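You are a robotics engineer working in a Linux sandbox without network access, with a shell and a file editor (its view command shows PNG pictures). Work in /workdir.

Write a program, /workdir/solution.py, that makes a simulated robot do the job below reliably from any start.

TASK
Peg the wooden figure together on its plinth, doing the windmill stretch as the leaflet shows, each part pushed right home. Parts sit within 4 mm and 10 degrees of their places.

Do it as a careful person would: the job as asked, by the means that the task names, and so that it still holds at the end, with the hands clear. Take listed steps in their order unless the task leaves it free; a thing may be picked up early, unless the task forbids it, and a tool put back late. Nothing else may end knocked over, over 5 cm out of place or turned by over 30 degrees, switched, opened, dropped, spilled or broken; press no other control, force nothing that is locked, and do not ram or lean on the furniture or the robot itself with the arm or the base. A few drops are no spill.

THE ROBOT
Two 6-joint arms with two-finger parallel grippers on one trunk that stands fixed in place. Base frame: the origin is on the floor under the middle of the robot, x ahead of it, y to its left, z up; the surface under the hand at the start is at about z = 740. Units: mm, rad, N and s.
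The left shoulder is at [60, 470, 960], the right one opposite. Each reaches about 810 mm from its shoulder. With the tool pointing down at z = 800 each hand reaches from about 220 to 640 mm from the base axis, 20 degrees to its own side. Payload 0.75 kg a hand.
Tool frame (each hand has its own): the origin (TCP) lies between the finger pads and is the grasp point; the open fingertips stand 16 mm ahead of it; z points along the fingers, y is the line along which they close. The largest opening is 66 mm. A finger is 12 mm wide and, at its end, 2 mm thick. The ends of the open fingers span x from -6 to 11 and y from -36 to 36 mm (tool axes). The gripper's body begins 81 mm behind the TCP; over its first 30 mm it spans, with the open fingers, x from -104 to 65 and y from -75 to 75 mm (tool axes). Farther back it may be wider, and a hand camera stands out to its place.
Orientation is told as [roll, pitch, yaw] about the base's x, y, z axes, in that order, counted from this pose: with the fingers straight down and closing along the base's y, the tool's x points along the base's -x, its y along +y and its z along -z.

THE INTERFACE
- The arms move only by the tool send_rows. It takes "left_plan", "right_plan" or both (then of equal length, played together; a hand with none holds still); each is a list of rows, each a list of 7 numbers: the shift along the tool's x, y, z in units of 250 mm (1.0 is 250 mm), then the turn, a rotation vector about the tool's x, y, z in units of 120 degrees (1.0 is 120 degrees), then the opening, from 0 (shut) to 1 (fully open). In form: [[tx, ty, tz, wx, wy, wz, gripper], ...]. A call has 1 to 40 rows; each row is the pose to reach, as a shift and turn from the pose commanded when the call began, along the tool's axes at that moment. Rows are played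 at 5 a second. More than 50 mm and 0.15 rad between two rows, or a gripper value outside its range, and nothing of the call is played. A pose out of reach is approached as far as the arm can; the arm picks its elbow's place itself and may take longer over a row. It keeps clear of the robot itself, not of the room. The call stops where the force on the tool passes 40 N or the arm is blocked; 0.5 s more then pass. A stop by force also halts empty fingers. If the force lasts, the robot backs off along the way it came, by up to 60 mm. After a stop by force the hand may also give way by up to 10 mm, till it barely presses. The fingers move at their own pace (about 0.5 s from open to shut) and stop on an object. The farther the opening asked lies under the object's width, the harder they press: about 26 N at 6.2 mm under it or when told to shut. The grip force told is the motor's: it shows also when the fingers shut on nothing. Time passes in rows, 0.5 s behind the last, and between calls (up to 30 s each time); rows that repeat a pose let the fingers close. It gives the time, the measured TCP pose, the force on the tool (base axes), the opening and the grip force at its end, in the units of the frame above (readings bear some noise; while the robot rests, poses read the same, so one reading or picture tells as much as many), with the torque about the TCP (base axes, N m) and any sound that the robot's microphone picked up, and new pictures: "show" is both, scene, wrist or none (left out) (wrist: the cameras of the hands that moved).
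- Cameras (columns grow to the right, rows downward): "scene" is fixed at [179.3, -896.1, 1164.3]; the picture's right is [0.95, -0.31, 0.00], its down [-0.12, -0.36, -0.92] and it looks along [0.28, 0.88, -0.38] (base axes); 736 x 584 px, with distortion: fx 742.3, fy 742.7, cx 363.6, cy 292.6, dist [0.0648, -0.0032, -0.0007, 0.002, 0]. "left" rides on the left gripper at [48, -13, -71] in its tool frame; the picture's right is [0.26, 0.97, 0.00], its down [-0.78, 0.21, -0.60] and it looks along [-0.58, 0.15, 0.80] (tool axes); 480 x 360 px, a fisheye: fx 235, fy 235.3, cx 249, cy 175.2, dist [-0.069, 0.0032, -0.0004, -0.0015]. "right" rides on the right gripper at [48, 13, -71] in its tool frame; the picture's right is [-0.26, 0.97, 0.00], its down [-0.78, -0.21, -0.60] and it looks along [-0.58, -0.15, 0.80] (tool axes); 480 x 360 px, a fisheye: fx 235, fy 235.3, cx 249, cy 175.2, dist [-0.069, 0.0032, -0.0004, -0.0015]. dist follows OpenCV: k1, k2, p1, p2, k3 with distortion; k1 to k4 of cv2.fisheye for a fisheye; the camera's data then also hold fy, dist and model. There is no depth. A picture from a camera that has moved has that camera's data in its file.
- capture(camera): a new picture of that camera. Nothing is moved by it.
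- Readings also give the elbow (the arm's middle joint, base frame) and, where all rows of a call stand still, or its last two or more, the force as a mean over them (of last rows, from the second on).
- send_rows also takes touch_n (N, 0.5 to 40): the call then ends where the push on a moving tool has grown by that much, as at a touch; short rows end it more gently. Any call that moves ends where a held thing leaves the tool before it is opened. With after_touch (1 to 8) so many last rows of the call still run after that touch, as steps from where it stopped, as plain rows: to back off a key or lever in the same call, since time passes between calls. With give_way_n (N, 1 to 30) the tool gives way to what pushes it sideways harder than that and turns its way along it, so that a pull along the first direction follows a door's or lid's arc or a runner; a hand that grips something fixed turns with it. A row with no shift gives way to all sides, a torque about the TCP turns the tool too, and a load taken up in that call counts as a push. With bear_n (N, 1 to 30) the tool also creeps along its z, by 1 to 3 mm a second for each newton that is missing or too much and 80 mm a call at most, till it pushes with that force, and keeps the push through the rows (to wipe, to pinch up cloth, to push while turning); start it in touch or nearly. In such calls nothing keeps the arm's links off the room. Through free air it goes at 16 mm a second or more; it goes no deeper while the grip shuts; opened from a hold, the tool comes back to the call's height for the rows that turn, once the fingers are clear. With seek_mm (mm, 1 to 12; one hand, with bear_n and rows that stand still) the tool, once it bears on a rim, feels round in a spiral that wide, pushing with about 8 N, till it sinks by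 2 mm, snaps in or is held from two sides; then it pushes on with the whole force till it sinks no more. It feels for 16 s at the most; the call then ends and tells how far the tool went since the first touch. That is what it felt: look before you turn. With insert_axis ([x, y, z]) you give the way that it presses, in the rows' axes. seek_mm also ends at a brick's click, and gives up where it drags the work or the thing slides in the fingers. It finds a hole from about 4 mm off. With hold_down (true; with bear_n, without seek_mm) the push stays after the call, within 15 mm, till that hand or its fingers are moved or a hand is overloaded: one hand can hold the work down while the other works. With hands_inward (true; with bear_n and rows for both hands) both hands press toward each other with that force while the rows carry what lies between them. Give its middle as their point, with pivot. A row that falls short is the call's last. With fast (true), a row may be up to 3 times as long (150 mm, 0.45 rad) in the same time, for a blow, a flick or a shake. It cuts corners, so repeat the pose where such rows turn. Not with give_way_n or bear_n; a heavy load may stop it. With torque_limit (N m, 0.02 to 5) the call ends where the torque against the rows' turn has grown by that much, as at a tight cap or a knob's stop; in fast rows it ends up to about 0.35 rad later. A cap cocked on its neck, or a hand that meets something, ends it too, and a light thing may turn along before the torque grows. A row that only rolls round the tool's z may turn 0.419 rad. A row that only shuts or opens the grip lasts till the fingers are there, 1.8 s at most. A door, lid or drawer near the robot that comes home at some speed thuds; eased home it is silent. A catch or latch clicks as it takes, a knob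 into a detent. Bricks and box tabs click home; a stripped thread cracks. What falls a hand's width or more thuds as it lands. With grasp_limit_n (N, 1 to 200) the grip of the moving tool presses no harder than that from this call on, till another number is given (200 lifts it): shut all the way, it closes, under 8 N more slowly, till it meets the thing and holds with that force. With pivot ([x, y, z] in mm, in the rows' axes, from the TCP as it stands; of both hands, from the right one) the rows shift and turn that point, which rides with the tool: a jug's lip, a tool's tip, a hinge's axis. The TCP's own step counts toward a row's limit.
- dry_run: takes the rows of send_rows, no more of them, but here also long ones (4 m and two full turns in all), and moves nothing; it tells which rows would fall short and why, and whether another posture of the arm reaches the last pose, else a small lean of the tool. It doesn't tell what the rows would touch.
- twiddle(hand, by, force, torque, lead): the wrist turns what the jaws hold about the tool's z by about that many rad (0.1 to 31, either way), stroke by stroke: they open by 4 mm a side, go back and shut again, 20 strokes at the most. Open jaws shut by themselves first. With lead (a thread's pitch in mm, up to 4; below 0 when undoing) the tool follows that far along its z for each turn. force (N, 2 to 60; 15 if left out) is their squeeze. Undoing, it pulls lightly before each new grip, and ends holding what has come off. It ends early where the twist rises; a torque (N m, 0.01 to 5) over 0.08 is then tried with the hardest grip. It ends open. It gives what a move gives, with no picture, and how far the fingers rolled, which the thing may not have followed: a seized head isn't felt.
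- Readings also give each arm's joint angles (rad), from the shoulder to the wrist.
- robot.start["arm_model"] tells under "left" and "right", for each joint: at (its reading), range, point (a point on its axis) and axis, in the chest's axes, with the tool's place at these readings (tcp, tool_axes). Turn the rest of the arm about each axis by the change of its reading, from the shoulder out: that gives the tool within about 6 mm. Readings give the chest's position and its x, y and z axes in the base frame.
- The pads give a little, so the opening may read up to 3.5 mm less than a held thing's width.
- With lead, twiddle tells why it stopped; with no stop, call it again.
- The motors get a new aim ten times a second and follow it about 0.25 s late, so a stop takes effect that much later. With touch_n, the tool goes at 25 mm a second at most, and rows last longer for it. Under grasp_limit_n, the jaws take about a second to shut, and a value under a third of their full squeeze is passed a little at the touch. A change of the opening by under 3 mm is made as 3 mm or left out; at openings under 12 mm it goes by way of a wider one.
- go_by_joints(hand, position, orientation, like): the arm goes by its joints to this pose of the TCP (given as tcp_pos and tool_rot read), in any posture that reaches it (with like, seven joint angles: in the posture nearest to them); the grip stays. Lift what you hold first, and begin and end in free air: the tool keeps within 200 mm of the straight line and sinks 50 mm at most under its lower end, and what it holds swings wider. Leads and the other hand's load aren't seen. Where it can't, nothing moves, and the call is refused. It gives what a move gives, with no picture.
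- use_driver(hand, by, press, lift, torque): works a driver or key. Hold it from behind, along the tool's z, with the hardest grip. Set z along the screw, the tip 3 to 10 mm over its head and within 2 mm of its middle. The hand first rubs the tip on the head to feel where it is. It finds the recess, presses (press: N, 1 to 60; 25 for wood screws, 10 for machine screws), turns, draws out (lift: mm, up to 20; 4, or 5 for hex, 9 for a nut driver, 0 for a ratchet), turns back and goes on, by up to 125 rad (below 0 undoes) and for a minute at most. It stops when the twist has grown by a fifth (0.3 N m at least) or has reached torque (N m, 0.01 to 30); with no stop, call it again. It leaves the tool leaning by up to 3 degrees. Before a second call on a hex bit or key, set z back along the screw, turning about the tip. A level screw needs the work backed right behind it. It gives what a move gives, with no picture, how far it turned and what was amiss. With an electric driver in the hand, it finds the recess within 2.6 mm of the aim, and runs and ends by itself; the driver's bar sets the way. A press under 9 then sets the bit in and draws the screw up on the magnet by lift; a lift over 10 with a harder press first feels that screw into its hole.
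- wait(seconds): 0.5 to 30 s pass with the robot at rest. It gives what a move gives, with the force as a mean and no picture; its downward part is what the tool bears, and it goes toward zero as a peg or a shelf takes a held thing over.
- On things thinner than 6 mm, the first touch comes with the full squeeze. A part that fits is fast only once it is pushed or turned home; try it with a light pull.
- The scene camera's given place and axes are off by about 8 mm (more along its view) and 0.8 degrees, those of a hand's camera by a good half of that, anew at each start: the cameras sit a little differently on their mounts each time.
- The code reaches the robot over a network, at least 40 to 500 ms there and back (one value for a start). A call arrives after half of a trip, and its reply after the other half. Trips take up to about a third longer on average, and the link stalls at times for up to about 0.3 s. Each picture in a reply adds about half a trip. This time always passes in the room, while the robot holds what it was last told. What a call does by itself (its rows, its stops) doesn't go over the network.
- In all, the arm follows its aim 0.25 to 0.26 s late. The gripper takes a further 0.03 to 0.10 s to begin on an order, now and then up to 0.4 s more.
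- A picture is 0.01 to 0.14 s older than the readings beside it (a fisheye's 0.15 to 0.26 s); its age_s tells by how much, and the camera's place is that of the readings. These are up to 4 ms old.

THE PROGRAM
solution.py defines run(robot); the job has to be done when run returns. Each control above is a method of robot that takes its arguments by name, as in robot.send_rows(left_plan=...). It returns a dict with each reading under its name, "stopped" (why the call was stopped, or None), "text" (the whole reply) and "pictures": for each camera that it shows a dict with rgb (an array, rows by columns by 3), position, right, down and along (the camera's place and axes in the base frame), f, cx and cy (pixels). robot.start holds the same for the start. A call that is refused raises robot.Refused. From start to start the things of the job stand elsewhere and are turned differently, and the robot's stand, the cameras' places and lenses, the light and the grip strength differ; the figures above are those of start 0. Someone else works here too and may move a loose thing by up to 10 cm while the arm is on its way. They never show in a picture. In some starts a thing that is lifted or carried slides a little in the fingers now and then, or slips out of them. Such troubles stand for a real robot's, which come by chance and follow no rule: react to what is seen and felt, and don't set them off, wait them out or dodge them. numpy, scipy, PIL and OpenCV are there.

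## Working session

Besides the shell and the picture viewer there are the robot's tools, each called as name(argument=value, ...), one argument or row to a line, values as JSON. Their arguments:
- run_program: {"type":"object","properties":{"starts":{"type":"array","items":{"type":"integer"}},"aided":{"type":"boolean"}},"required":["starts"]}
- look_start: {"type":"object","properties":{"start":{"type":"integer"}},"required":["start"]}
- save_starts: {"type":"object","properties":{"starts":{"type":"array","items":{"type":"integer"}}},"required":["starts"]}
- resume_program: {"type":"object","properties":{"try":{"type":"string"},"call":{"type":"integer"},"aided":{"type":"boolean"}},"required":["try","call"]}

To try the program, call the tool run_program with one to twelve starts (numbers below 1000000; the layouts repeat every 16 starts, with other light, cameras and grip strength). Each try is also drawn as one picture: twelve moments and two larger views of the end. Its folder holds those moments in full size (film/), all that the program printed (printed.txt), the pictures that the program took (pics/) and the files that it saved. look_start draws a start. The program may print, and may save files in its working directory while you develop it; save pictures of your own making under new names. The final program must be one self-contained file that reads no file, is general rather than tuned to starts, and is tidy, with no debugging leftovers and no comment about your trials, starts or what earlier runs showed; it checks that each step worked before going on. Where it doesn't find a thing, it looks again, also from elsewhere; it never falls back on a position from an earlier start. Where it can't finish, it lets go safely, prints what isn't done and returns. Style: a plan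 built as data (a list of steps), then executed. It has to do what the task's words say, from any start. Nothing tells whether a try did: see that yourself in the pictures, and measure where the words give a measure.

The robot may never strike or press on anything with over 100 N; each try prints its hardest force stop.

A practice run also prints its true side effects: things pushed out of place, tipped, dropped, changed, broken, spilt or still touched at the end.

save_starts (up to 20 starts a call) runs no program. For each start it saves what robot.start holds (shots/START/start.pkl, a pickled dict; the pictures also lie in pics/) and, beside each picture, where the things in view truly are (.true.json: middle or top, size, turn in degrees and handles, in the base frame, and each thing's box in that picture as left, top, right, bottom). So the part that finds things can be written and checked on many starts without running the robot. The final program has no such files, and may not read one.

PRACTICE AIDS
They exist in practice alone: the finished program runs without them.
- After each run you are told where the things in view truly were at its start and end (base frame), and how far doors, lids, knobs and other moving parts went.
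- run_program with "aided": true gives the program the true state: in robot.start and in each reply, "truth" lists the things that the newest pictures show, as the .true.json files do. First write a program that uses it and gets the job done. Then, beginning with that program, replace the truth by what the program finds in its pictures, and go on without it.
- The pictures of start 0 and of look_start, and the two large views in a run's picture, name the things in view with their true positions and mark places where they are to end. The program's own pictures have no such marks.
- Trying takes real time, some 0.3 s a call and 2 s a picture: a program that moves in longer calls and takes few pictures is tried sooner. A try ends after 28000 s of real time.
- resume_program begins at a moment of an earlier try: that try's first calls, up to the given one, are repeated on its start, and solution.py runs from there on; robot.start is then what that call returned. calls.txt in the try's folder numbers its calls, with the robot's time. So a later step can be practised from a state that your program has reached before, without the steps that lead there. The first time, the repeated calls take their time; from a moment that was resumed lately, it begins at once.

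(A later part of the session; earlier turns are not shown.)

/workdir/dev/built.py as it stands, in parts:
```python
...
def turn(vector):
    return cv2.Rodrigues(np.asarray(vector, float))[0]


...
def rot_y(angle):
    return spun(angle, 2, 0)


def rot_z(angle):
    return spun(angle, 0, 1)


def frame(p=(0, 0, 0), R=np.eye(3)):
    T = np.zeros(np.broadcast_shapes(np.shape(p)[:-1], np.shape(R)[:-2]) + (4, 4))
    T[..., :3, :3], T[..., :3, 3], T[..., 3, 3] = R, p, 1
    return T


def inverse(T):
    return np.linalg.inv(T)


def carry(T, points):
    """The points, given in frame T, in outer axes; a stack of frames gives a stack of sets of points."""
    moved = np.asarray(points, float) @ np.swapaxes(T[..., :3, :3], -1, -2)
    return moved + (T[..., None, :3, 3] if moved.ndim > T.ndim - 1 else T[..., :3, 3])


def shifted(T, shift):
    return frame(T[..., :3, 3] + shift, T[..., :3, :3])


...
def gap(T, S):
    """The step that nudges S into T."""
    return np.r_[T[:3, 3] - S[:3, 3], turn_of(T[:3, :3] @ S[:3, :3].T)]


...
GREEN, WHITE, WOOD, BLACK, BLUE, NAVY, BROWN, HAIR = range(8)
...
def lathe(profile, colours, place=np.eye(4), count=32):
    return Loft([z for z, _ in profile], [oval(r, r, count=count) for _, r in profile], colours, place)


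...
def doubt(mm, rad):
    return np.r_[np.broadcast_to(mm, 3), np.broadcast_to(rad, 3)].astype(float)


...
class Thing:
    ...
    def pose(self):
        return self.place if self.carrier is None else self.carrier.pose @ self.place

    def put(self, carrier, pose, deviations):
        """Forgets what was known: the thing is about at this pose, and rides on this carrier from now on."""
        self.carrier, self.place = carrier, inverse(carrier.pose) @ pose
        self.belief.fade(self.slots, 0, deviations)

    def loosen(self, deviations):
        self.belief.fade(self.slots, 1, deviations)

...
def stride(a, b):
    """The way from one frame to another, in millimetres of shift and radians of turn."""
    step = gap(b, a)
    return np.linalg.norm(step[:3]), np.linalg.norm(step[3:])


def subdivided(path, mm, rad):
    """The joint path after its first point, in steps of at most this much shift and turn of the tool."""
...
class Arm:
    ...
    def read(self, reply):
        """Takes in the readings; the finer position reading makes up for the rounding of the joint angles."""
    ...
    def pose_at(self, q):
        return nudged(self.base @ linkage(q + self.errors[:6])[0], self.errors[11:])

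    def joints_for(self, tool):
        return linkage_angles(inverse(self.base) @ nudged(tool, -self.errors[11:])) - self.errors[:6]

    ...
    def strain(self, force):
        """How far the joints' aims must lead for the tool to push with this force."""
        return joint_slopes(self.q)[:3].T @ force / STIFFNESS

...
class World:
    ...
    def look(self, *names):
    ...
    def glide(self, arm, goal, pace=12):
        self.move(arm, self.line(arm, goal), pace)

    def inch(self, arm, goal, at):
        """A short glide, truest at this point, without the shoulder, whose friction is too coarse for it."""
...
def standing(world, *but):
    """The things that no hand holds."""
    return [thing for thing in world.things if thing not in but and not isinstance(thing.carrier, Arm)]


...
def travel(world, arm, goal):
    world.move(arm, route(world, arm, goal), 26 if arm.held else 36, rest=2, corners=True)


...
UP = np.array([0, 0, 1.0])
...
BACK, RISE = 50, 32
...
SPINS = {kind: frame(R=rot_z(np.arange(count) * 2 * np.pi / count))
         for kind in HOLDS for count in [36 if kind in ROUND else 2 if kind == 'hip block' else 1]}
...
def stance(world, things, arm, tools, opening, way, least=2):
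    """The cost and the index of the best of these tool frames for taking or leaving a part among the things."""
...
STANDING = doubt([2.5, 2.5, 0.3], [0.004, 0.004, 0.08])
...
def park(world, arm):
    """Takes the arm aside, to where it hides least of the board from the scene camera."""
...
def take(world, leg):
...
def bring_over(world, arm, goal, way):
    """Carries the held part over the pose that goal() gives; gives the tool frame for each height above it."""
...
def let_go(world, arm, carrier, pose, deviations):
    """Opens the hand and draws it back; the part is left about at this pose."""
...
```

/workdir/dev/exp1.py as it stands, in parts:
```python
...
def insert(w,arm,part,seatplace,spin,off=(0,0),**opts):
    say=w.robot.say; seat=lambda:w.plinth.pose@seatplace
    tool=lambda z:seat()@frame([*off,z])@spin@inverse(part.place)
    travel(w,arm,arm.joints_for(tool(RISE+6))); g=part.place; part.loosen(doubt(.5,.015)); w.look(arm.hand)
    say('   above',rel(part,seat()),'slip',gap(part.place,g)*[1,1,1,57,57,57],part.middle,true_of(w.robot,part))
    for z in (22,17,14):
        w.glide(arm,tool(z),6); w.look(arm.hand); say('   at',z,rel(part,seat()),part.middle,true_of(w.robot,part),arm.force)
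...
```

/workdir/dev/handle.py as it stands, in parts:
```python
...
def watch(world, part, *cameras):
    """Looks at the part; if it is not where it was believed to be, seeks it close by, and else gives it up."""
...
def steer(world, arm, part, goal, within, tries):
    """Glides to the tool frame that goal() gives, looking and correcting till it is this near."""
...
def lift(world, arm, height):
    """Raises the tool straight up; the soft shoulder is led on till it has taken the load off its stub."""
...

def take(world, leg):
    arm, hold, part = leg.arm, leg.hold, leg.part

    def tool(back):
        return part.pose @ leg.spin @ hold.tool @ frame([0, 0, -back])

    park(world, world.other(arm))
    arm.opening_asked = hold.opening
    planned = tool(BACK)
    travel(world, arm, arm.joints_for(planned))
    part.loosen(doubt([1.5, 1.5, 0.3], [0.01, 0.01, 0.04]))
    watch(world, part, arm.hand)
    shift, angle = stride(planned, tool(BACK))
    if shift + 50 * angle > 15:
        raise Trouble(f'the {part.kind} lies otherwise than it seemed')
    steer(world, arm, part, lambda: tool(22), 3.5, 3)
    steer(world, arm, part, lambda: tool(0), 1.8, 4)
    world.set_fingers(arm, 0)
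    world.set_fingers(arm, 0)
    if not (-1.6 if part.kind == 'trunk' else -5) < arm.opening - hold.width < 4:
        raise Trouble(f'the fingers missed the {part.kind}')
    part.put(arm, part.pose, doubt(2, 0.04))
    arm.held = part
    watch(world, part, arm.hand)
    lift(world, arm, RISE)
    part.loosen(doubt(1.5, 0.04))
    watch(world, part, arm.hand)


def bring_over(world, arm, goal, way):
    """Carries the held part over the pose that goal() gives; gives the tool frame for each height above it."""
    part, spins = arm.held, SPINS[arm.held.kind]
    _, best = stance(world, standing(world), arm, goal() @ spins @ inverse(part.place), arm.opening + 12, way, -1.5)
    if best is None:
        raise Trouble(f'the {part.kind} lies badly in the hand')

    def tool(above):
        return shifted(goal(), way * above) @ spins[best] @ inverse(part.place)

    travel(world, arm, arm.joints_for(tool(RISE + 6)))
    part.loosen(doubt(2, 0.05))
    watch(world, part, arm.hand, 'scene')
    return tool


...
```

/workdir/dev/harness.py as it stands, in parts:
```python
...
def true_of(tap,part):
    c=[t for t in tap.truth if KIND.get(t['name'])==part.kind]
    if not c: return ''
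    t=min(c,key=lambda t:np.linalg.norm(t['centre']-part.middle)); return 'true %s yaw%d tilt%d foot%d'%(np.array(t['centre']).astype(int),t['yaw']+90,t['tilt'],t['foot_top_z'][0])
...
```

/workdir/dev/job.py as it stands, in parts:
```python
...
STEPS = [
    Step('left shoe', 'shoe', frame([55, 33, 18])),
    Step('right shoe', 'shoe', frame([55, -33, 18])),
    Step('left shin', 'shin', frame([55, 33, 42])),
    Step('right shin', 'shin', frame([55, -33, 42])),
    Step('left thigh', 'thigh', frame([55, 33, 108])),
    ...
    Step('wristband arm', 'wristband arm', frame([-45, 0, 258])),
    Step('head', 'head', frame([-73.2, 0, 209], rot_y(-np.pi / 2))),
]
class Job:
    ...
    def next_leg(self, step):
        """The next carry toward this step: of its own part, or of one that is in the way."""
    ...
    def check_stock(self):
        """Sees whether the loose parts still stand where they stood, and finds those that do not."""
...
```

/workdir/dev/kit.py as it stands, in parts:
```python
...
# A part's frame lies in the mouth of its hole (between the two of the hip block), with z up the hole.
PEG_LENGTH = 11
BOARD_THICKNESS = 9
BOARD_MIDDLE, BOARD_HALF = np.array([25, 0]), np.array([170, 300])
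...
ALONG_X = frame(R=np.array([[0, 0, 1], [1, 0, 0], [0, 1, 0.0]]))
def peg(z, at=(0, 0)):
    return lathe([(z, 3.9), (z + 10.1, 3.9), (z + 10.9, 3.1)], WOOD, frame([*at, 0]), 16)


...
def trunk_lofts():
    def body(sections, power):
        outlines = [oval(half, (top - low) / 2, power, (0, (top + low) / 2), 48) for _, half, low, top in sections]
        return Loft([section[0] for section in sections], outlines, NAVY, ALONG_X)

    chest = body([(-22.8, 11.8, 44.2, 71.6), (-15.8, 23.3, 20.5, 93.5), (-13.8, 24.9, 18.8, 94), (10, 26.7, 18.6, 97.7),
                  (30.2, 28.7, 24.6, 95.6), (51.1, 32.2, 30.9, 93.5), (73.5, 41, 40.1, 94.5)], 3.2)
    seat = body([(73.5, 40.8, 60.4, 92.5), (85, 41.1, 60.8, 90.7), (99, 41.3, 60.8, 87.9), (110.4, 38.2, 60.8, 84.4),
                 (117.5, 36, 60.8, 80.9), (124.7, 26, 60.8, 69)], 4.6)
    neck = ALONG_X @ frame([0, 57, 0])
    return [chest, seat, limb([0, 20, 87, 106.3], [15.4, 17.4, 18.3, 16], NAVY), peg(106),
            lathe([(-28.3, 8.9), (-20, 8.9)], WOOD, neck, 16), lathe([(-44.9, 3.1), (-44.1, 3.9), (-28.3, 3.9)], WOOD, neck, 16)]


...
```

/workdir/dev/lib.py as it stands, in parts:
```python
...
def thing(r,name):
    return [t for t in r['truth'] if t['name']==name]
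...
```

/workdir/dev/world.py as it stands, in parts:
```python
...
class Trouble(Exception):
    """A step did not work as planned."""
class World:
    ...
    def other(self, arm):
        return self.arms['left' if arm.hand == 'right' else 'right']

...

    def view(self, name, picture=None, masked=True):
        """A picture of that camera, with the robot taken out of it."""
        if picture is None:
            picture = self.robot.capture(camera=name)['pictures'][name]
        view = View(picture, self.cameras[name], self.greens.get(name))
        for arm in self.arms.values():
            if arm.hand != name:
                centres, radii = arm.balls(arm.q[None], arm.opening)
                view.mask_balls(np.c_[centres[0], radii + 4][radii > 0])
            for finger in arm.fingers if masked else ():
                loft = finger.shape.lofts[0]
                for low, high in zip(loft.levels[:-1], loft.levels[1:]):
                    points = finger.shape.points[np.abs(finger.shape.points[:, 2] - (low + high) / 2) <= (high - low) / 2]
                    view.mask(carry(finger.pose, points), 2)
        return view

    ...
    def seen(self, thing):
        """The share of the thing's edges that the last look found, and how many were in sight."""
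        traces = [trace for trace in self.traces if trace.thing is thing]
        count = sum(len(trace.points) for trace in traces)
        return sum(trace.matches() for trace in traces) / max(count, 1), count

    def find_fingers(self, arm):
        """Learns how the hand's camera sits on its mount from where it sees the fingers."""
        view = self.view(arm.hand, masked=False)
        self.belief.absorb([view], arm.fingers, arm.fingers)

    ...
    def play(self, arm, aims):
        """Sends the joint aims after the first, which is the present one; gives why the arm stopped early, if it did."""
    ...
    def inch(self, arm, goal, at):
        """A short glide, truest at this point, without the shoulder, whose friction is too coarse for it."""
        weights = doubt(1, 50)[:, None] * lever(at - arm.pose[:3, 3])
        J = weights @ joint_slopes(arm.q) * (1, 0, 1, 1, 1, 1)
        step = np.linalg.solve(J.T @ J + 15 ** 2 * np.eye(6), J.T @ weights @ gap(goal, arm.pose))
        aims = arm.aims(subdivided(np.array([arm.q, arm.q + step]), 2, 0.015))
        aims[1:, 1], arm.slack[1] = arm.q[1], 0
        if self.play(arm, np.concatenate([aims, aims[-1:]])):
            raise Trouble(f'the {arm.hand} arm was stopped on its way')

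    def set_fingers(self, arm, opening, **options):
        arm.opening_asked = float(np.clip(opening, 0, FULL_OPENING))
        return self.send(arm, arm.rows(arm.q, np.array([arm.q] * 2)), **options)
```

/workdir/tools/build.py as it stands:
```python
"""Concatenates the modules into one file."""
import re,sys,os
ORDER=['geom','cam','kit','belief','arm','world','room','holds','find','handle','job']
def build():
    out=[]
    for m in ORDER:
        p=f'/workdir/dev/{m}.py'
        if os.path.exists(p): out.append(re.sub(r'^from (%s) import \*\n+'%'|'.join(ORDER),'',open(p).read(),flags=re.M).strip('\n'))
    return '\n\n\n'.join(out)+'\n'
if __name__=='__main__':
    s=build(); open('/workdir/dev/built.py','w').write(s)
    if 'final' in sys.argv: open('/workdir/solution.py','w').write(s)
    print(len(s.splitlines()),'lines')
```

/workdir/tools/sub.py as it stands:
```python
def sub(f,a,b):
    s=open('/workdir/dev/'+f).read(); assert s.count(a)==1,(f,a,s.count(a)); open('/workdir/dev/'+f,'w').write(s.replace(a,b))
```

View /tmp/m.png

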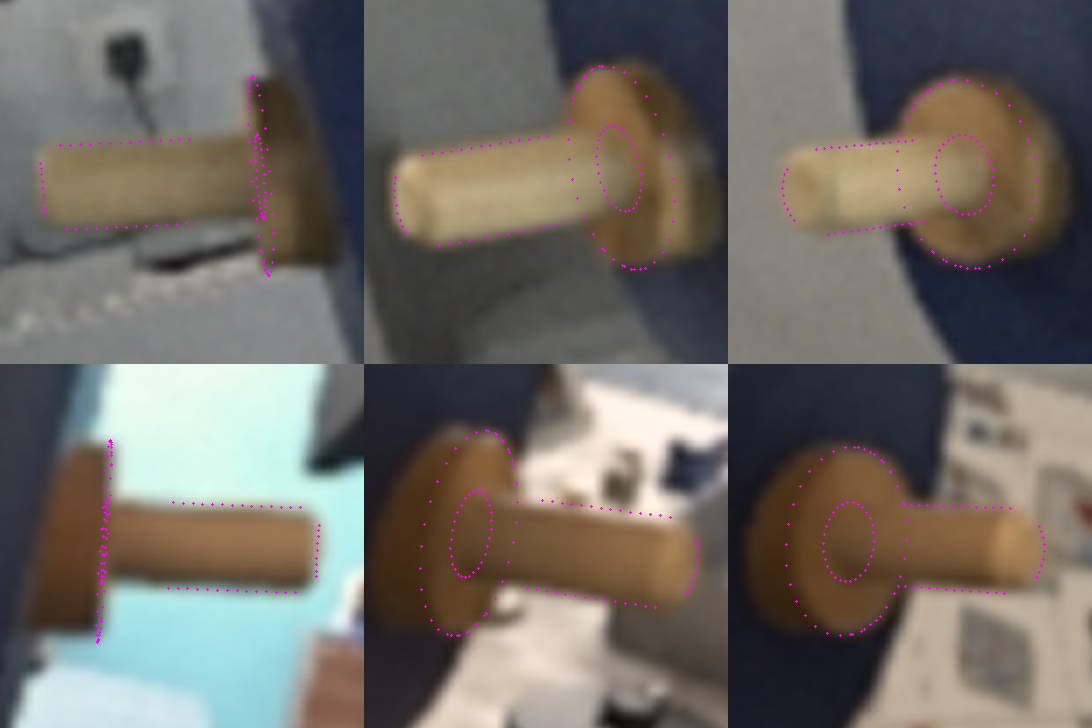

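```bash
cd /workdir
python3 - <<'E'
import sys; sys.path.insert(0,'tools')
from sub import sub
sub('kit.py','''    neck = ALONG_X @ frame([0, 57, 0])
''','')
sub('kit.py','''lathe([(-28.3, 8.9), (-20, 8.9)], WOOD, neck, 16), lathe([(-44.9, 3.1), (-44.1, 3.9), (-28.3, 3.9)], WOOD, neck, 16)]''','''lathe([(-7, 9), (0, 9)], WOOD, NECK, 16), lathe([(0, 3.9), (19, 3.9), (19.8, 3.1)], WOOD, NECK, 16)]''')
sub('kit.py','''PEG_LENGTH = 11
''','''PEG_LENGTH, NECK_LENGTH = 11, 20
NECK = frame([-26, 0, 56.1], rot_y(np.radians(-80)))
''')
sub('job.py','''frame([-73.2, 0, 209], rot_y(-np.pi / 2))''','''frame([-45, 0, 152]) @ NECK''')
E
cat > dev/hook.py <<'E'
step=STEPS[-1]; job.check_stock(); leg=job.next_leg(step); take(world,leg); arm=leg.arm; part=leg.part
trunk=[p for s,p in job.built.items() if s.kind=='trunk'][0]
def seat(): return world.plinth.pose@step.place
def neck(): return trunk.pose@NECK
way=seat()[:3,2]
tool=bring_over(world,arm,seat,way)
def see():
    part.loosen(doubt(0.3,0.015))
    for p in job.built.values():
        if p.kind!='shoe': p.loosen(doubt([2,1,0.3],0.006 if p.kind in('trunk','wristband arm') else 0.02))
    world.look(arm.hand,'scene'); tap.say('RESULT',rel(part.pose,neck())[:5],'sway',(neck()-seat())[:3,3],true_of(tap,part),true_of(tap,trunk)[:19])
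def goal(h):
    s=(neck()-seat())[:3,3]; return shifted(tool(h),s-way*(s@way))
world.glide(arm,tool(27),6); see()
for trial in range(3):
    for k in range(4):
        world.inch(arm,goal(23),part.pose[:3,3]); see()
        if np.linalg.norm(rel(part.pose,neck())[:2])<0.7: break
    tap.say('RESULT go')
    for h in (19,15,11,7,3,-2,-2,-2):
        h=max(h,rel(part.pose,neck())[2]-8)
        world.inch(arm,goal(h),part.pose[:3,3]); see()
    tap.say('RESULT back')
    if trial==2: break
    for h in (5,10,15,20,24,26):
        world.inch(arm,goal(h),part.pose[:3,3]); see()
let_go(world,arm,world.plinth,seat(),doubt(2,0.03)); see()
E
python3 tools/build.py
```

```text
1866 lines
```

resume_program(
  try="020_start18",
  call=498,
  aided=true,
)

```text
start 18: the program ran to its end; ended at 848 s after 157 calls; force stops 0; side effects: none; picture: runs/026_start18/film.png
truly, at the start (base frame, mm): toy shoe middle [361.0, -4.0, 766.0], turned 36.0 degrees; toy shoe middle [276.0, -243.0, 766.0], turned -169.0 degrees; figure shin middle [503.0, 110.0, 787.0], turned 5.0 degrees; figure shin middle [337.0, -311.0, 787.0], turned 165.0 degrees; figure thigh middle [392.0, 118.0, 789.0], turned 145.0 degrees; figure thigh middle [424.0, -465.0, 789.0], turned -139.0 degrees; hip block middle [549.0, -339.0, 771.0], turned -111.0 degrees; pegged arm middle [550.0, 90.0, 821.0], turned -90.0 degrees; figure trunk middle [498.0, 0.0, 807.0], turned -90.0 degrees; wristband arm middle [560.0, -430.0, 813.0], turned -90.0 degrees; figure head middle [549.0, -166.0, 780.0], turned 129.0 degrees; weighted plinth middle [410.0, -175.0, 763.0], turned -90.0 degrees; figure kit board middle [435.0, -175.0, 778.0], turned -90.0 degrees; kneading disc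 middle [320.0, -575.0, 751.0], turned -90.0 degrees; kneading disc middle [438.0, -575.0, 751.0], turned -90.0 degrees; idler gear middle [545.0, -560.0, 750.0], turned -90.0 degrees
truly, at the end (base frame, mm): toy shoe middle [452.0, -208.0, 784.0], turned -90.0 degrees; toy shoe middle [452.0, -142.0, 784.0], turned -90.0 degrees; figure shin middle [466.0, -208.0, 829.0], turned 170.0 degrees; figure shin middle [466.0, -142.0, 829.0], turned -158.0 degrees; figure thigh middle [466.0, -208.0, 897.0], turned -139.0 degrees; figure thigh middle [466.0, -142.0, 897.0], turned -80.0 degrees; hip block middle [466.0, -175.0, 949.0], turned -90.0 degrees; pegged arm middle [366.0, -175.0, 839.0], turned -84.0 degrees; figure trunk middle [404.0, -175.0, 960.0], turned -90.0 degrees; wristband arm middle [366.0, -175.0, 1071.0], turned -33.0 degrees; figure head middle [308.0, -176.0, 961.0], turned 142.0 degrees; weighted plinth middle [411.0, -175.0, 763.0], turned -90.0 degrees; figure kit board middle [435.0, -175.0, 778.0], turned -90.0 degrees
```

```bash
cd /workdir && grep -E "RESULT|TEXT|STOP|Error|TROUB" runs/026_start18/notes.txt | sed 's/  */ /g; s/RESULT//; s/foot[0-9]*//g; s/true//g' | cut -c1-160 | tail -70
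```

```text
[525]  [-1. -0.8 26.3 0.1 0.2] sway [ 0.4 0.2 -0. ]  [ 283 -175 966] yaw269 tilt79   [ 404 -175 95
[528]  [-0.2 0.2 22.9 -0.1 -0.4] sway [ 0.6 0. -0. ]  [ 286 -175 966] yaw268 tilt79   [ 404 -175 95
[528]  go
[531]  [ 0.1 -0.7 21. 0.1 -0.6] sway [ 0.5 0.2 -0. ]  [ 288 -176 966] yaw266 tilt79   [ 404 -175 95
[534]  [ 0.1 -0.4 17.4 0. -1.3] sway [2.3 0.5 0.1]  [ 294 -176 965] yaw260 tilt80   [ 406 -175 96
[537]  [ 0.2 -0.2 17.3 -0.8 -2. ] sway [5.8 1.4 0.4]  [ 297 -175 965] yaw254 tilt81   [ 410 -174 96
[540]  [ 0.9 -0.2 12.3 -1.1 -1.3] sway [2.6 0.6 0.5]  [ 300 -175 966] yaw249 tilt81   [ 407 -174 96
[543]  [ 0.1 -0.5 5. -1.1 -2.4] sway [ 0.8 -0.8 0.4]  [ 304 -178 963] yaw251 tilt81   [ 404 -176 96
[546]  [-0. -0.4 1. -1.1 -2.7] sway [ 1. -1.6 0.2]  [ 308 -179 962] yaw245 tilt81   [ 405 -176 96
[549]  [ 0.2 -0.5 1.1 -1.1 -2.7] sway [ 2.2 -2.2 0.3]  [ 310 -180 962] yaw246 tilt81   [ 406 -176 96
[552]  [ 1.2 -1.2 1. -1.2 -2. ] sway [ 2.6 -3.2 0.3]  [ 311 -181 963] yaw248 tilt81   [ 407 -177 96
[552]  back
[555]  [ 0.9 -0.7 4.6 -0.2 -0.5] sway [ 1.2 -3.3 0.4]  [ 305 -180 964] yaw251 tilt80   [ 405 -177 96
[558]  [ 1.8 -0.6 5.2 -0.2 -0.1] sway [-4.4 -3.2 0.6]  [ 299 -179 965] yaw260 tilt80   [ 399 -177 96
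[561]  [ 1.8 -0.2 5.9 0.2 -0.1] sway [-8.1 -2.4 0.9]  [ 295 -178 966] yaw261 tilt80   [ 395 -176 96
[564]  [-0.5 0.4 20.9 0.2 0.5] sway [-0.3 -0.9 0.6]  [ 288 -176 966] yaw261 tilt79   [ 404 -175 96
[567]  [-0.2 -0.2 24.5 0.3 1. ] sway [ 0.1 -0.6 0.4]  [ 285 -176 967] yaw263 tilt79   [ 404 -175 96
[570]  [-0.2 -0.4 25.8 0.2 1.3] sway [ 0.2 -0.6 0.2]  [ 283 -176 966] yaw263 tilt79   [ 404 -175 96
[573]  [-0.4 0. 23.7 -0.1 0.3] sway [ 0.1 -0.3 0.1]  [ 286 -176 966] yaw264 tilt80   [ 404 -175 96
[573]  go
[576]  [-0.4 -0.2 20.2 0.2 0.3] sway [ 0.1 -0.4 -0. ]  [ 289 -176 965] yaw257 tilt79   [ 404 -175 96
[579]  [ 1.8 0.3 17.8 -0.6 -0.5] sway [3. 0.1 0.1]  [ 294 -175 967] yaw253 tilt80   [ 407 -175 96
[582]  [-0. -0.3 11.5 -0.3 -1. ] sway [ 0.3 -0.4 0. ]  [ 298 -177 964] yaw251 tilt80   [ 404 -175 96
[585]  [ 0.1 0. 8.2 -0.5 -1.6] sway [ 0.7 -0.5 -0.1]  [ 301 -177 963] yaw247 tilt80   [ 405 -175 96
[588]  [ 0.6 -0.4 4.9 -0.7 -1.8] sway [ 0.7 -1.4 -0.1]  [ 305 -178 963] yaw245 tilt80   [ 405 -176 96
[591]  [ 0.3 -0.1 1.1 -1. -2.8] sway [ 1.8 -1.5 -0.1]  [ 309 -179 962] yaw241 tilt81   [ 406 -176 96
[594]  [ 0.6 -0.6 1.1 -1. -2.2] sway [ 3. -3.1 -0. ]  [ 311 -181 963] yaw243 tilt81   [ 407 -177 96
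[597]  [ 1.2 -0.6 1. -1. -1.7] sway [ 2.9 -3. 0. ]  [ 311 -180 963] yaw241 tilt81   [ 407 -177 96
[597]  back
[600]  [ 0.6 -1.3 5.9 0.1 0. ] sway [ 0.5 -3.3 0. ]  [ 304 -180 964] yaw249 tilt80   [ 404 -177 96
[603]  [ 1.1 -1. 9.5 0. 0.4] sway [ 0.6 -3.6 0.1]  [ 300 -180 965] yaw255 tilt80   [ 405 -177 96
[606]  [ 0.6 -0.5 15.7 0.2 0.8] sway [ 0.3 -2. 0.1]  [ 294 -178 966] yaw257 tilt80   [ 404 -176 96
[609]  [-0.5 -0.2 20.1 0.4 0.8] sway [ 0.2 -1.2 0. ]  [ 289 -177 965] yaw259 tilt79   [ 404 -175 96
[612]  [ 0.8 0.9 23.8 0.4 1.2] sway [ 0.1 -1. -0. ]  [ 286 -175 967] yaw259 tilt79   [ 404 -175 96
[615]  [-2. 0.5 26.4 0.4 1.5] sway [ 0.4 -1.1 -0. ]  [ 283 -176 965] yaw260 tilt79   [ 404 -175 96
[618]  [-0.7 -0.6 24.2 -0.2 1.4] sway [ 0.2 -1.1 -0.1]  [ 285 -177 965] yaw262 tilt80   [ 404 -175 96
[621]  [-1.2 0.1 24.1 0.2 1.4] sway [ 0.1 -1. -0.1]  [ 285 -176 965] yaw259 tilt79   [ 404 -175 96
[624]  [ 2.2 2.3 21.8 -0.3 1.3] sway [ 0.3 -1. -0.1]  [ 288 -174 968] yaw254 tilt80   [ 404 -175 96
[627]  [-0.1 -0.1 23.3 0.2 1.7] sway [ 0.3 -1.1 -0.1]  [ 286 -176 966] yaw258 tilt79   [ 404 -175 96
[627]  go
[630]  [-0.4 0. 19.7 -0.3 0.7] sway [ 0.1 -0.9 -0.1]  [ 289 -176 965] yaw257 tilt80   [ 404 -175 96
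[633]  [-0.3 0.3 17.6 -0.4 -0.2] sway [ 1.9 -0.5 0.1]  [ 293 -176 965] yaw254 tilt80   [ 406 -175 96
[636]  [-0.9 0.1 17.7 -1.3 0.1] sway [ 6.1 -0.7 0.3]  [ 298 -176 964] yaw243 tilt82   [ 411 -175 96
[639]  [ 0.5 -0.3 12.6 -2. 0.6] sway [ 3.8 -2. 0.5]  [ 300 -178 965] yaw243 tilt82   [ 408 -176 96
[642]  [ 0.7 -0.5 10.6 -2.2 -0. ] sway [ 5.4 -2.4 0.5]  [ 304 -179 964] yaw243 tilt82   [ 409 -176 96
[645]  [ 1.4 -0.3 6.6 -1.9 -0.4] sway [ 4.5 -2.6 0.7]  [ 307 -179 965] yaw242 tilt82   [ 408 -176 96
[648]  [ 0.3 -0.9 1. -1.9 -1.3] sway [ 2. -3.3 0.5]  [ 310 -181 962] yaw242 tilt81   [ 406 -177 96
[651]  [ 0.4 -0.7 1. -1.6 -1.3] sway [ 2.3 -3.6 0.4]  [ 310 -181 963] yaw243 tilt81   [ 406 -177 96
[651]  back
[655]  [-0.5 1. 1.3 -2.1 -0. ] sway [ 0.7 -1.6 0.2]  [ 308 -176 961] yaw232 tilt83   [ 404 -175 96
```

```bash
cd /workdir && rm dev/hook.py
python3 - <<'E'
import sys; sys.path.insert(0,'tools')
from sub import sub
sub('kit.py','''PEG_LENGTH, NECK_LENGTH = 11, 20
NECK = frame([-26, 0, 56.1], rot_y(np.radians(-80)))''','''PEG_LENGTH, NECK_LENGTH = 11, 19
NECK = frame([-26.8, 0, 56.3], rot_y(np.radians(-80)))''')
sub('kit.py','''lathe([(-7, 9), (0, 9)], WOOD, NECK, 16), lathe([(0, 3.9), (19, 3.9), (19.8, 3.1)], WOOD, NECK, 16)]''','''lathe([(-8, 9), (-0.6, 9)], WOOD, NECK, 16), lathe([(-0.6, 3.9), (18.2, 3.9), (19, 3.1)], WOOD, NECK, 16)]''')
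sub('world.py','''        step = np.linalg.solve(J.T @ J + 15 ** 2 * np.eye(6), J.T @ weights @ gap(goal, arm.pose))
''','''        step = np.linalg.solve(J.T @ J + 15 ** 2 * np.eye(6), J.T @ weights @ gap(goal, arm.pose))
        if stride(arm.pose_at(arm.q + step), goal)[1] > 0.06:
            return self.glide(arm, goal, 3)
''')
sub('world.py','''    def view(self''','''    def figure(self):
        """The parts that are built in."""
        return [thing for thing in self.things if thing.carrier is self.plinth]

    def view(self''')
sub('world.py','''    def find_fingers''','''    def lacks(self, thing):
        """Whether the last look should have shown the thing, and did not."""
        share, count = self.seen(thing)
        return share < 0.15 and count > 25

    def find_fingers''')
s=open('dev/handle.py').read()
a=s.index('def take(world'); b=s.index('def bring_over')
s=s[:a]+'''def grasp(world, leg):
    arm, hold, part = leg.arm, leg.hold, leg.part

    def tool(back):
        return part.pose @ leg.spin @ hold.tool @ frame([0, 0, -back])

    park(world, world.other(arm))
    arm.opening_asked = hold.opening
    planned = tool(BACK)
    travel(world, arm, arm.joints_for(planned))
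    part.loosen(doubt([1.5, 1.5, 0.3], [0.01, 0.01, 0.04]))
    watch(world, part, arm.hand)
    shift, angle = stride(planned, tool(BACK))
    if shift + 50 * angle > 15:
        raise Trouble(f'the {part.kind} lies otherwise than it seemed')
    steer(world, arm, part, lambda: tool(22), 3.5, 3)
    steer(world, arm, part, lambda: tool(0), 1.8, 4)
    world.set_fingers(arm, 0)
    world.set_fingers(arm, 0)
    if not (-1.6 if part.kind == 'trunk' else -5) < arm.opening - hold.width < 4:
        raise Trouble(f'the fingers missed the {part.kind}')
    part.put(arm, part.pose, doubt(2, 0.04))
    arm.held = part
    watch(world, part, arm.hand)


def take(world, leg):
    grasp(world, leg)
    lift(world, leg.arm, RISE)
    leg.part.loosen(doubt(1.5, 0.04))
    watch(world, leg.part, leg.arm.hand)


def holding(part, pose):
    """The tool frame that puts the held part in this pose."""
    return pose @ inverse(part.place)


def bring_over(world, arm, goal, way):
    """Carries the held part over the pose that goal() gives, turned about its hole as suits the arm; gives that turn."""
    part, spins = arm.held, SPINS[arm.held.kind]
    _, best = stance(world, standing(world), arm, holding(part, goal() @ spins), arm.opening + 12, way, -1.5)
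    if best is None:
        raise Trouble(f'the {part.kind} lies badly in the hand')
    travel(world, arm, arm.joints_for(holding(part, shifted(goal(), way * (RISE + 6)) @ spins[best])))
    part.loosen(doubt(2, 0.05))
    watch(world, part, arm.hand, 'scene')
    return spins[best]


def line_up(world, arm, goal, height, within):
    """Brings the held part to this height over the pose that goal() gives, and no farther than within off its line."""
    part = arm.held
    for drop in (8, 2, 1, 0.5, 0, 0, 0):
        grip = part.place
        world.glide(arm, holding(part, shifted(goal(), (height + drop) * UP)), 6)
        part.loosen(doubt(0.4, 0.008))
        watch(world, part, *[arm.hand, 'scene'][:1 + (drop < 8 and part.kind in ('hip block', 'trunk'))])
        if drop < 8 and stride(grip, part.place)[1] > 0.08:
            raise Trouble(f'the {part.kind} turns in the fingers')
        miss = gap(goal(), part.pose)
        if drop < 8 and np.linalg.norm(miss[:2]) + 30 * np.linalg.norm(miss[3:]) < within:
            break


def press(world, arm, goal, forces):
    """Lowers the tool to the goal, pushes down with each force in turn till it is there, and eases off."""
    free = arm.force
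    aims = arm.aims(subdivided(np.array([arm.q, *world.line(arm, goal)]), 2.5, 0.02))
    lead = aims[-1]
    for force in [*forces, None]:
        if world.play(arm, np.concatenate([aims, subdivided(np.array([aims[-1], lead]), 4, 0.02), [lead] * 3])):
            raise Trouble(f'the {arm.hand} arm was stopped as it pushed')
        felt = arm.force - free
        aims = lead[None]
        if force is None or (felt[2] > forces[0] / 2 and (arm.pose - goal)[2, 3] < 1):
            break
        lead = lead + 0.8 * arm.strain(felt - max(force, felt[2]) * UP)
    eased = arm.q + arm.slack
    world.play(arm, np.concatenate([aims, subdivided(np.array([lead, eased]), 8, 0.04), [eased]]))


def let_go(world, arm, carrier, pose, deviations):
    """Opens the hand and draws it off; the part is left about at this pose."""
    part = arm.held
    world.set_fingers(arm, arm.opening + 16)
    part.put(carrier, pose, deviations)
    arm.held = None
    if part.kind == 'trunk':
        # The fingers barely clear the trunk, and the figure would follow the least sideways drag.
        narrower = shifted(arm.pose, -5 * pose[:3, 0])
        world.glide(arm, shifted(narrower, 8 * UP), 2)
        world.glide(arm, shifted(narrower, BACK * UP), 6)
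    else:
        world.glide(arm, arm.pose @ frame([0, 0, -BACK]))
    return part


def set_down(world, arm, pose):
    place = inverse(world.board.pose) @ pose
    place = place @ bring_over(world, arm, lambda: world.board.pose @ place, UP)
    line_up(world, arm, lambda: world.board.pose @ place, 5, 2.5)
    press(world, arm, holding(arm.held, shifted(world.board.pose @ place, -0.5 * UP)), [2])
    place[:2, 3] = (inverse(world.board.pose) @ arm.held.pose)[:2, 3]
    part = let_go(world, arm, world.board, world.board.pose @ place, STANDING if place[2, 2] > 0.99 else doubt(2, 0.04))
    watch(world, part, arm.hand)


def off_seat(part, seat):
    """How far the part stands proud of its seat, how far aside, and by how many radians it leans."""
    place = inverse(seat) @ part.pose
    return place[2, 3], np.linalg.norm(place[:2, 3]), np.linalg.norm(place[:2, 2])


def is_home(part, seat):
    proud, aside, lean = off_seat(part, seat)
    return abs(proud) < 2.5 and aside < 3 and lean < 0.11


def push_down(world, arm, seat):
    """Pushes the held part down onto its peg; tells whether it went on."""
    part = arm.held
    press(world, arm, holding(part, seat()), [5, 7, 9])
    part.loosen(doubt(2, 0.05))
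    world.plinth.loosen(doubt([0.5, 0.5, 0], [0, 0, 0.004]))
    watch(world, part, arm.hand, 'scene')
    proud, aside, _ = off_seat(part, seat())
    return proud < 3.5 and aside < 4


def watch_neck(world, arm):
    """Looks at the held head and at the figure, which sways at the least push; gives the frame of its neck."""
    arm.held.loosen(doubt(0.3, 0.015))
    for part in world.figure():
        if part.kind != 'shoe':
            part.loosen(doubt([2, 1, 0.3], 0.006 if part.kind in ('trunk', 'wristband arm') else 0.02))
    watch(world, arm.held, arm.hand, 'scene')
    return next(part.pose @ NECK for part in world.figure() if part.kind == 'trunk')


def face_neck(world, arm, seat):
    """Brings the hole of the held head exactly before the neck."""
    head = arm.held
    world.glide(arm, holding(head, seat() @ frame([0, 0, NECK_LENGTH + 8])), 6)
    for _ in range(7):
        neck = watch_neck(world, arm)
        proud, aside, _ = off_seat(head, neck)
        if aside < 0.7 and proud < NECK_LENGTH + 5.5:
            break
        goal = frame(carry(neck, [0, 0, NECK_LENGTH + 3]), seat()[:3, :3])
        world.inch(arm, holding(head, goal), head.pose[:3, 3])


def slide_along(world, arm, seat, end):
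    """Slides the held head along the neck till it is this far from home; tells whether it got there.

    Where it binds, the figure gives way; the head is then eased round about till the figure springs back.
    """
    head, binds = arm.held, 0
    proud = off_seat(head, watch_neck(world, arm))[0]
    way, line = np.sign(end - proud), (inverse(seat()) @ head.pose)[:2, 3] * (proud > NECK_LENGTH)
    for _ in range(22):
        easing = rot_z(2.4 * binds - 2.4)[:2, :2] @ (inverse(seat()[:3, :3]) @ UP)[:2] * min(binds, 1 + binds / 12)
        depth = way * min(way * off_seat(head, seat())[0] + 4, way * proud + 7, way * end + 2)
        world.inch(arm, holding(head, seat() @ frame([*(line + easing), depth])), head.pose[:3, 3])
        before, proud = proud, off_seat(head, watch_neck(world, arm))[0]
        if way * (end - proud) < 0.6 or (way * (end - proud) < 1.6 and binds > 1):
            return True
        binds = binds + 1 if way * (proud - before) < 1 else 0
    return False


def slide_home(world, arm, seat):
    return slide_along(world, arm, seat, 0)


def draw_off(world, arm, seat):
    """Draws the held part off its peg."""
    if arm.held.kind == 'head':
        slide_along(world, arm, seat, NECK_LENGTH + 3)
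    else:
        world.glide(arm, shifted(arm.pose, (PEG_LENGTH + 10 - off_seat(arm.held, seat())[0]) * UP), 4)


def leave_home(world, arm, seat):
    """Lets the part go on its seat and looks at it."""
    part = let_go(world, arm, world.plinth, seat(), doubt(2, 0.03))
    watch(world, part, arm.hand, 'scene')
    if is_home(part, seat()):
        part.put(world.plinth, seat(), doubt(0.3, 0.004) * (1 + 3 * (part.kind == 'head')))


def peg_on(world, arm, place):
    """Pegs the held part at this place on the plinth."""
    def seat():
        return world.plinth.pose @ place

    kind = arm.held.kind
    place = place @ bring_over(world, arm, seat, seat()[:3, 2])
    for _ in range(3):
        if kind == 'head':
            face_neck(world, arm, seat)
        else:
            line_up(world, arm, seat, PEG_LENGTH + 3, 1)
        if (slide_home if kind == 'head' else push_down)(world, arm, seat):
            return leave_home(world, arm, seat)
        draw_off(world, arm, seat)
    raise Trouble(f'the {kind} does not go on')


def reseat(world, leg, place):
    """Takes hold of a built part that leans or stands proud, and brings it home with all that it is pegged to."""
    def seat():
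        return world.plinth.pose @ place

    grasp(world, leg)
    place = min(place @ SPINS[leg.part.kind], key=lambda spun: stride(world.plinth.pose @ spun, leg.part.pose)[1])
    (slide_home if leg.part.kind == 'head' else push_down)(world, leg.arm, seat)
    leave_home(world, leg.arm, seat)
'''
open('dev/handle.py','w').write(s)
E
cat tools/build.py
```

```text
"""Concatenates the modules into one file."""
import re,sys,os
ORDER=['geom','cam','kit','belief','arm','world','room','holds','find','handle','job']
def build():
    out=[]
    for m in ORDER:
        p=f'/workdir/dev/{m}.py'
        if os.path.exists(p): out.append(re.sub(r'^from (%s) import \*\n+'%'|'.join(ORDER),'',open(p).read(),flags=re.M).strip('\n'))
    return '\n\n\n'.join(out)+'\n'
if __name__=='__main__':
    s=build(); open('/workdir/dev/built.py','w').write(s)
    if 'final' in sys.argv: open('/workdir/solution.py','w').write(s)
    print(len(s.splitlines()),'lines')
```

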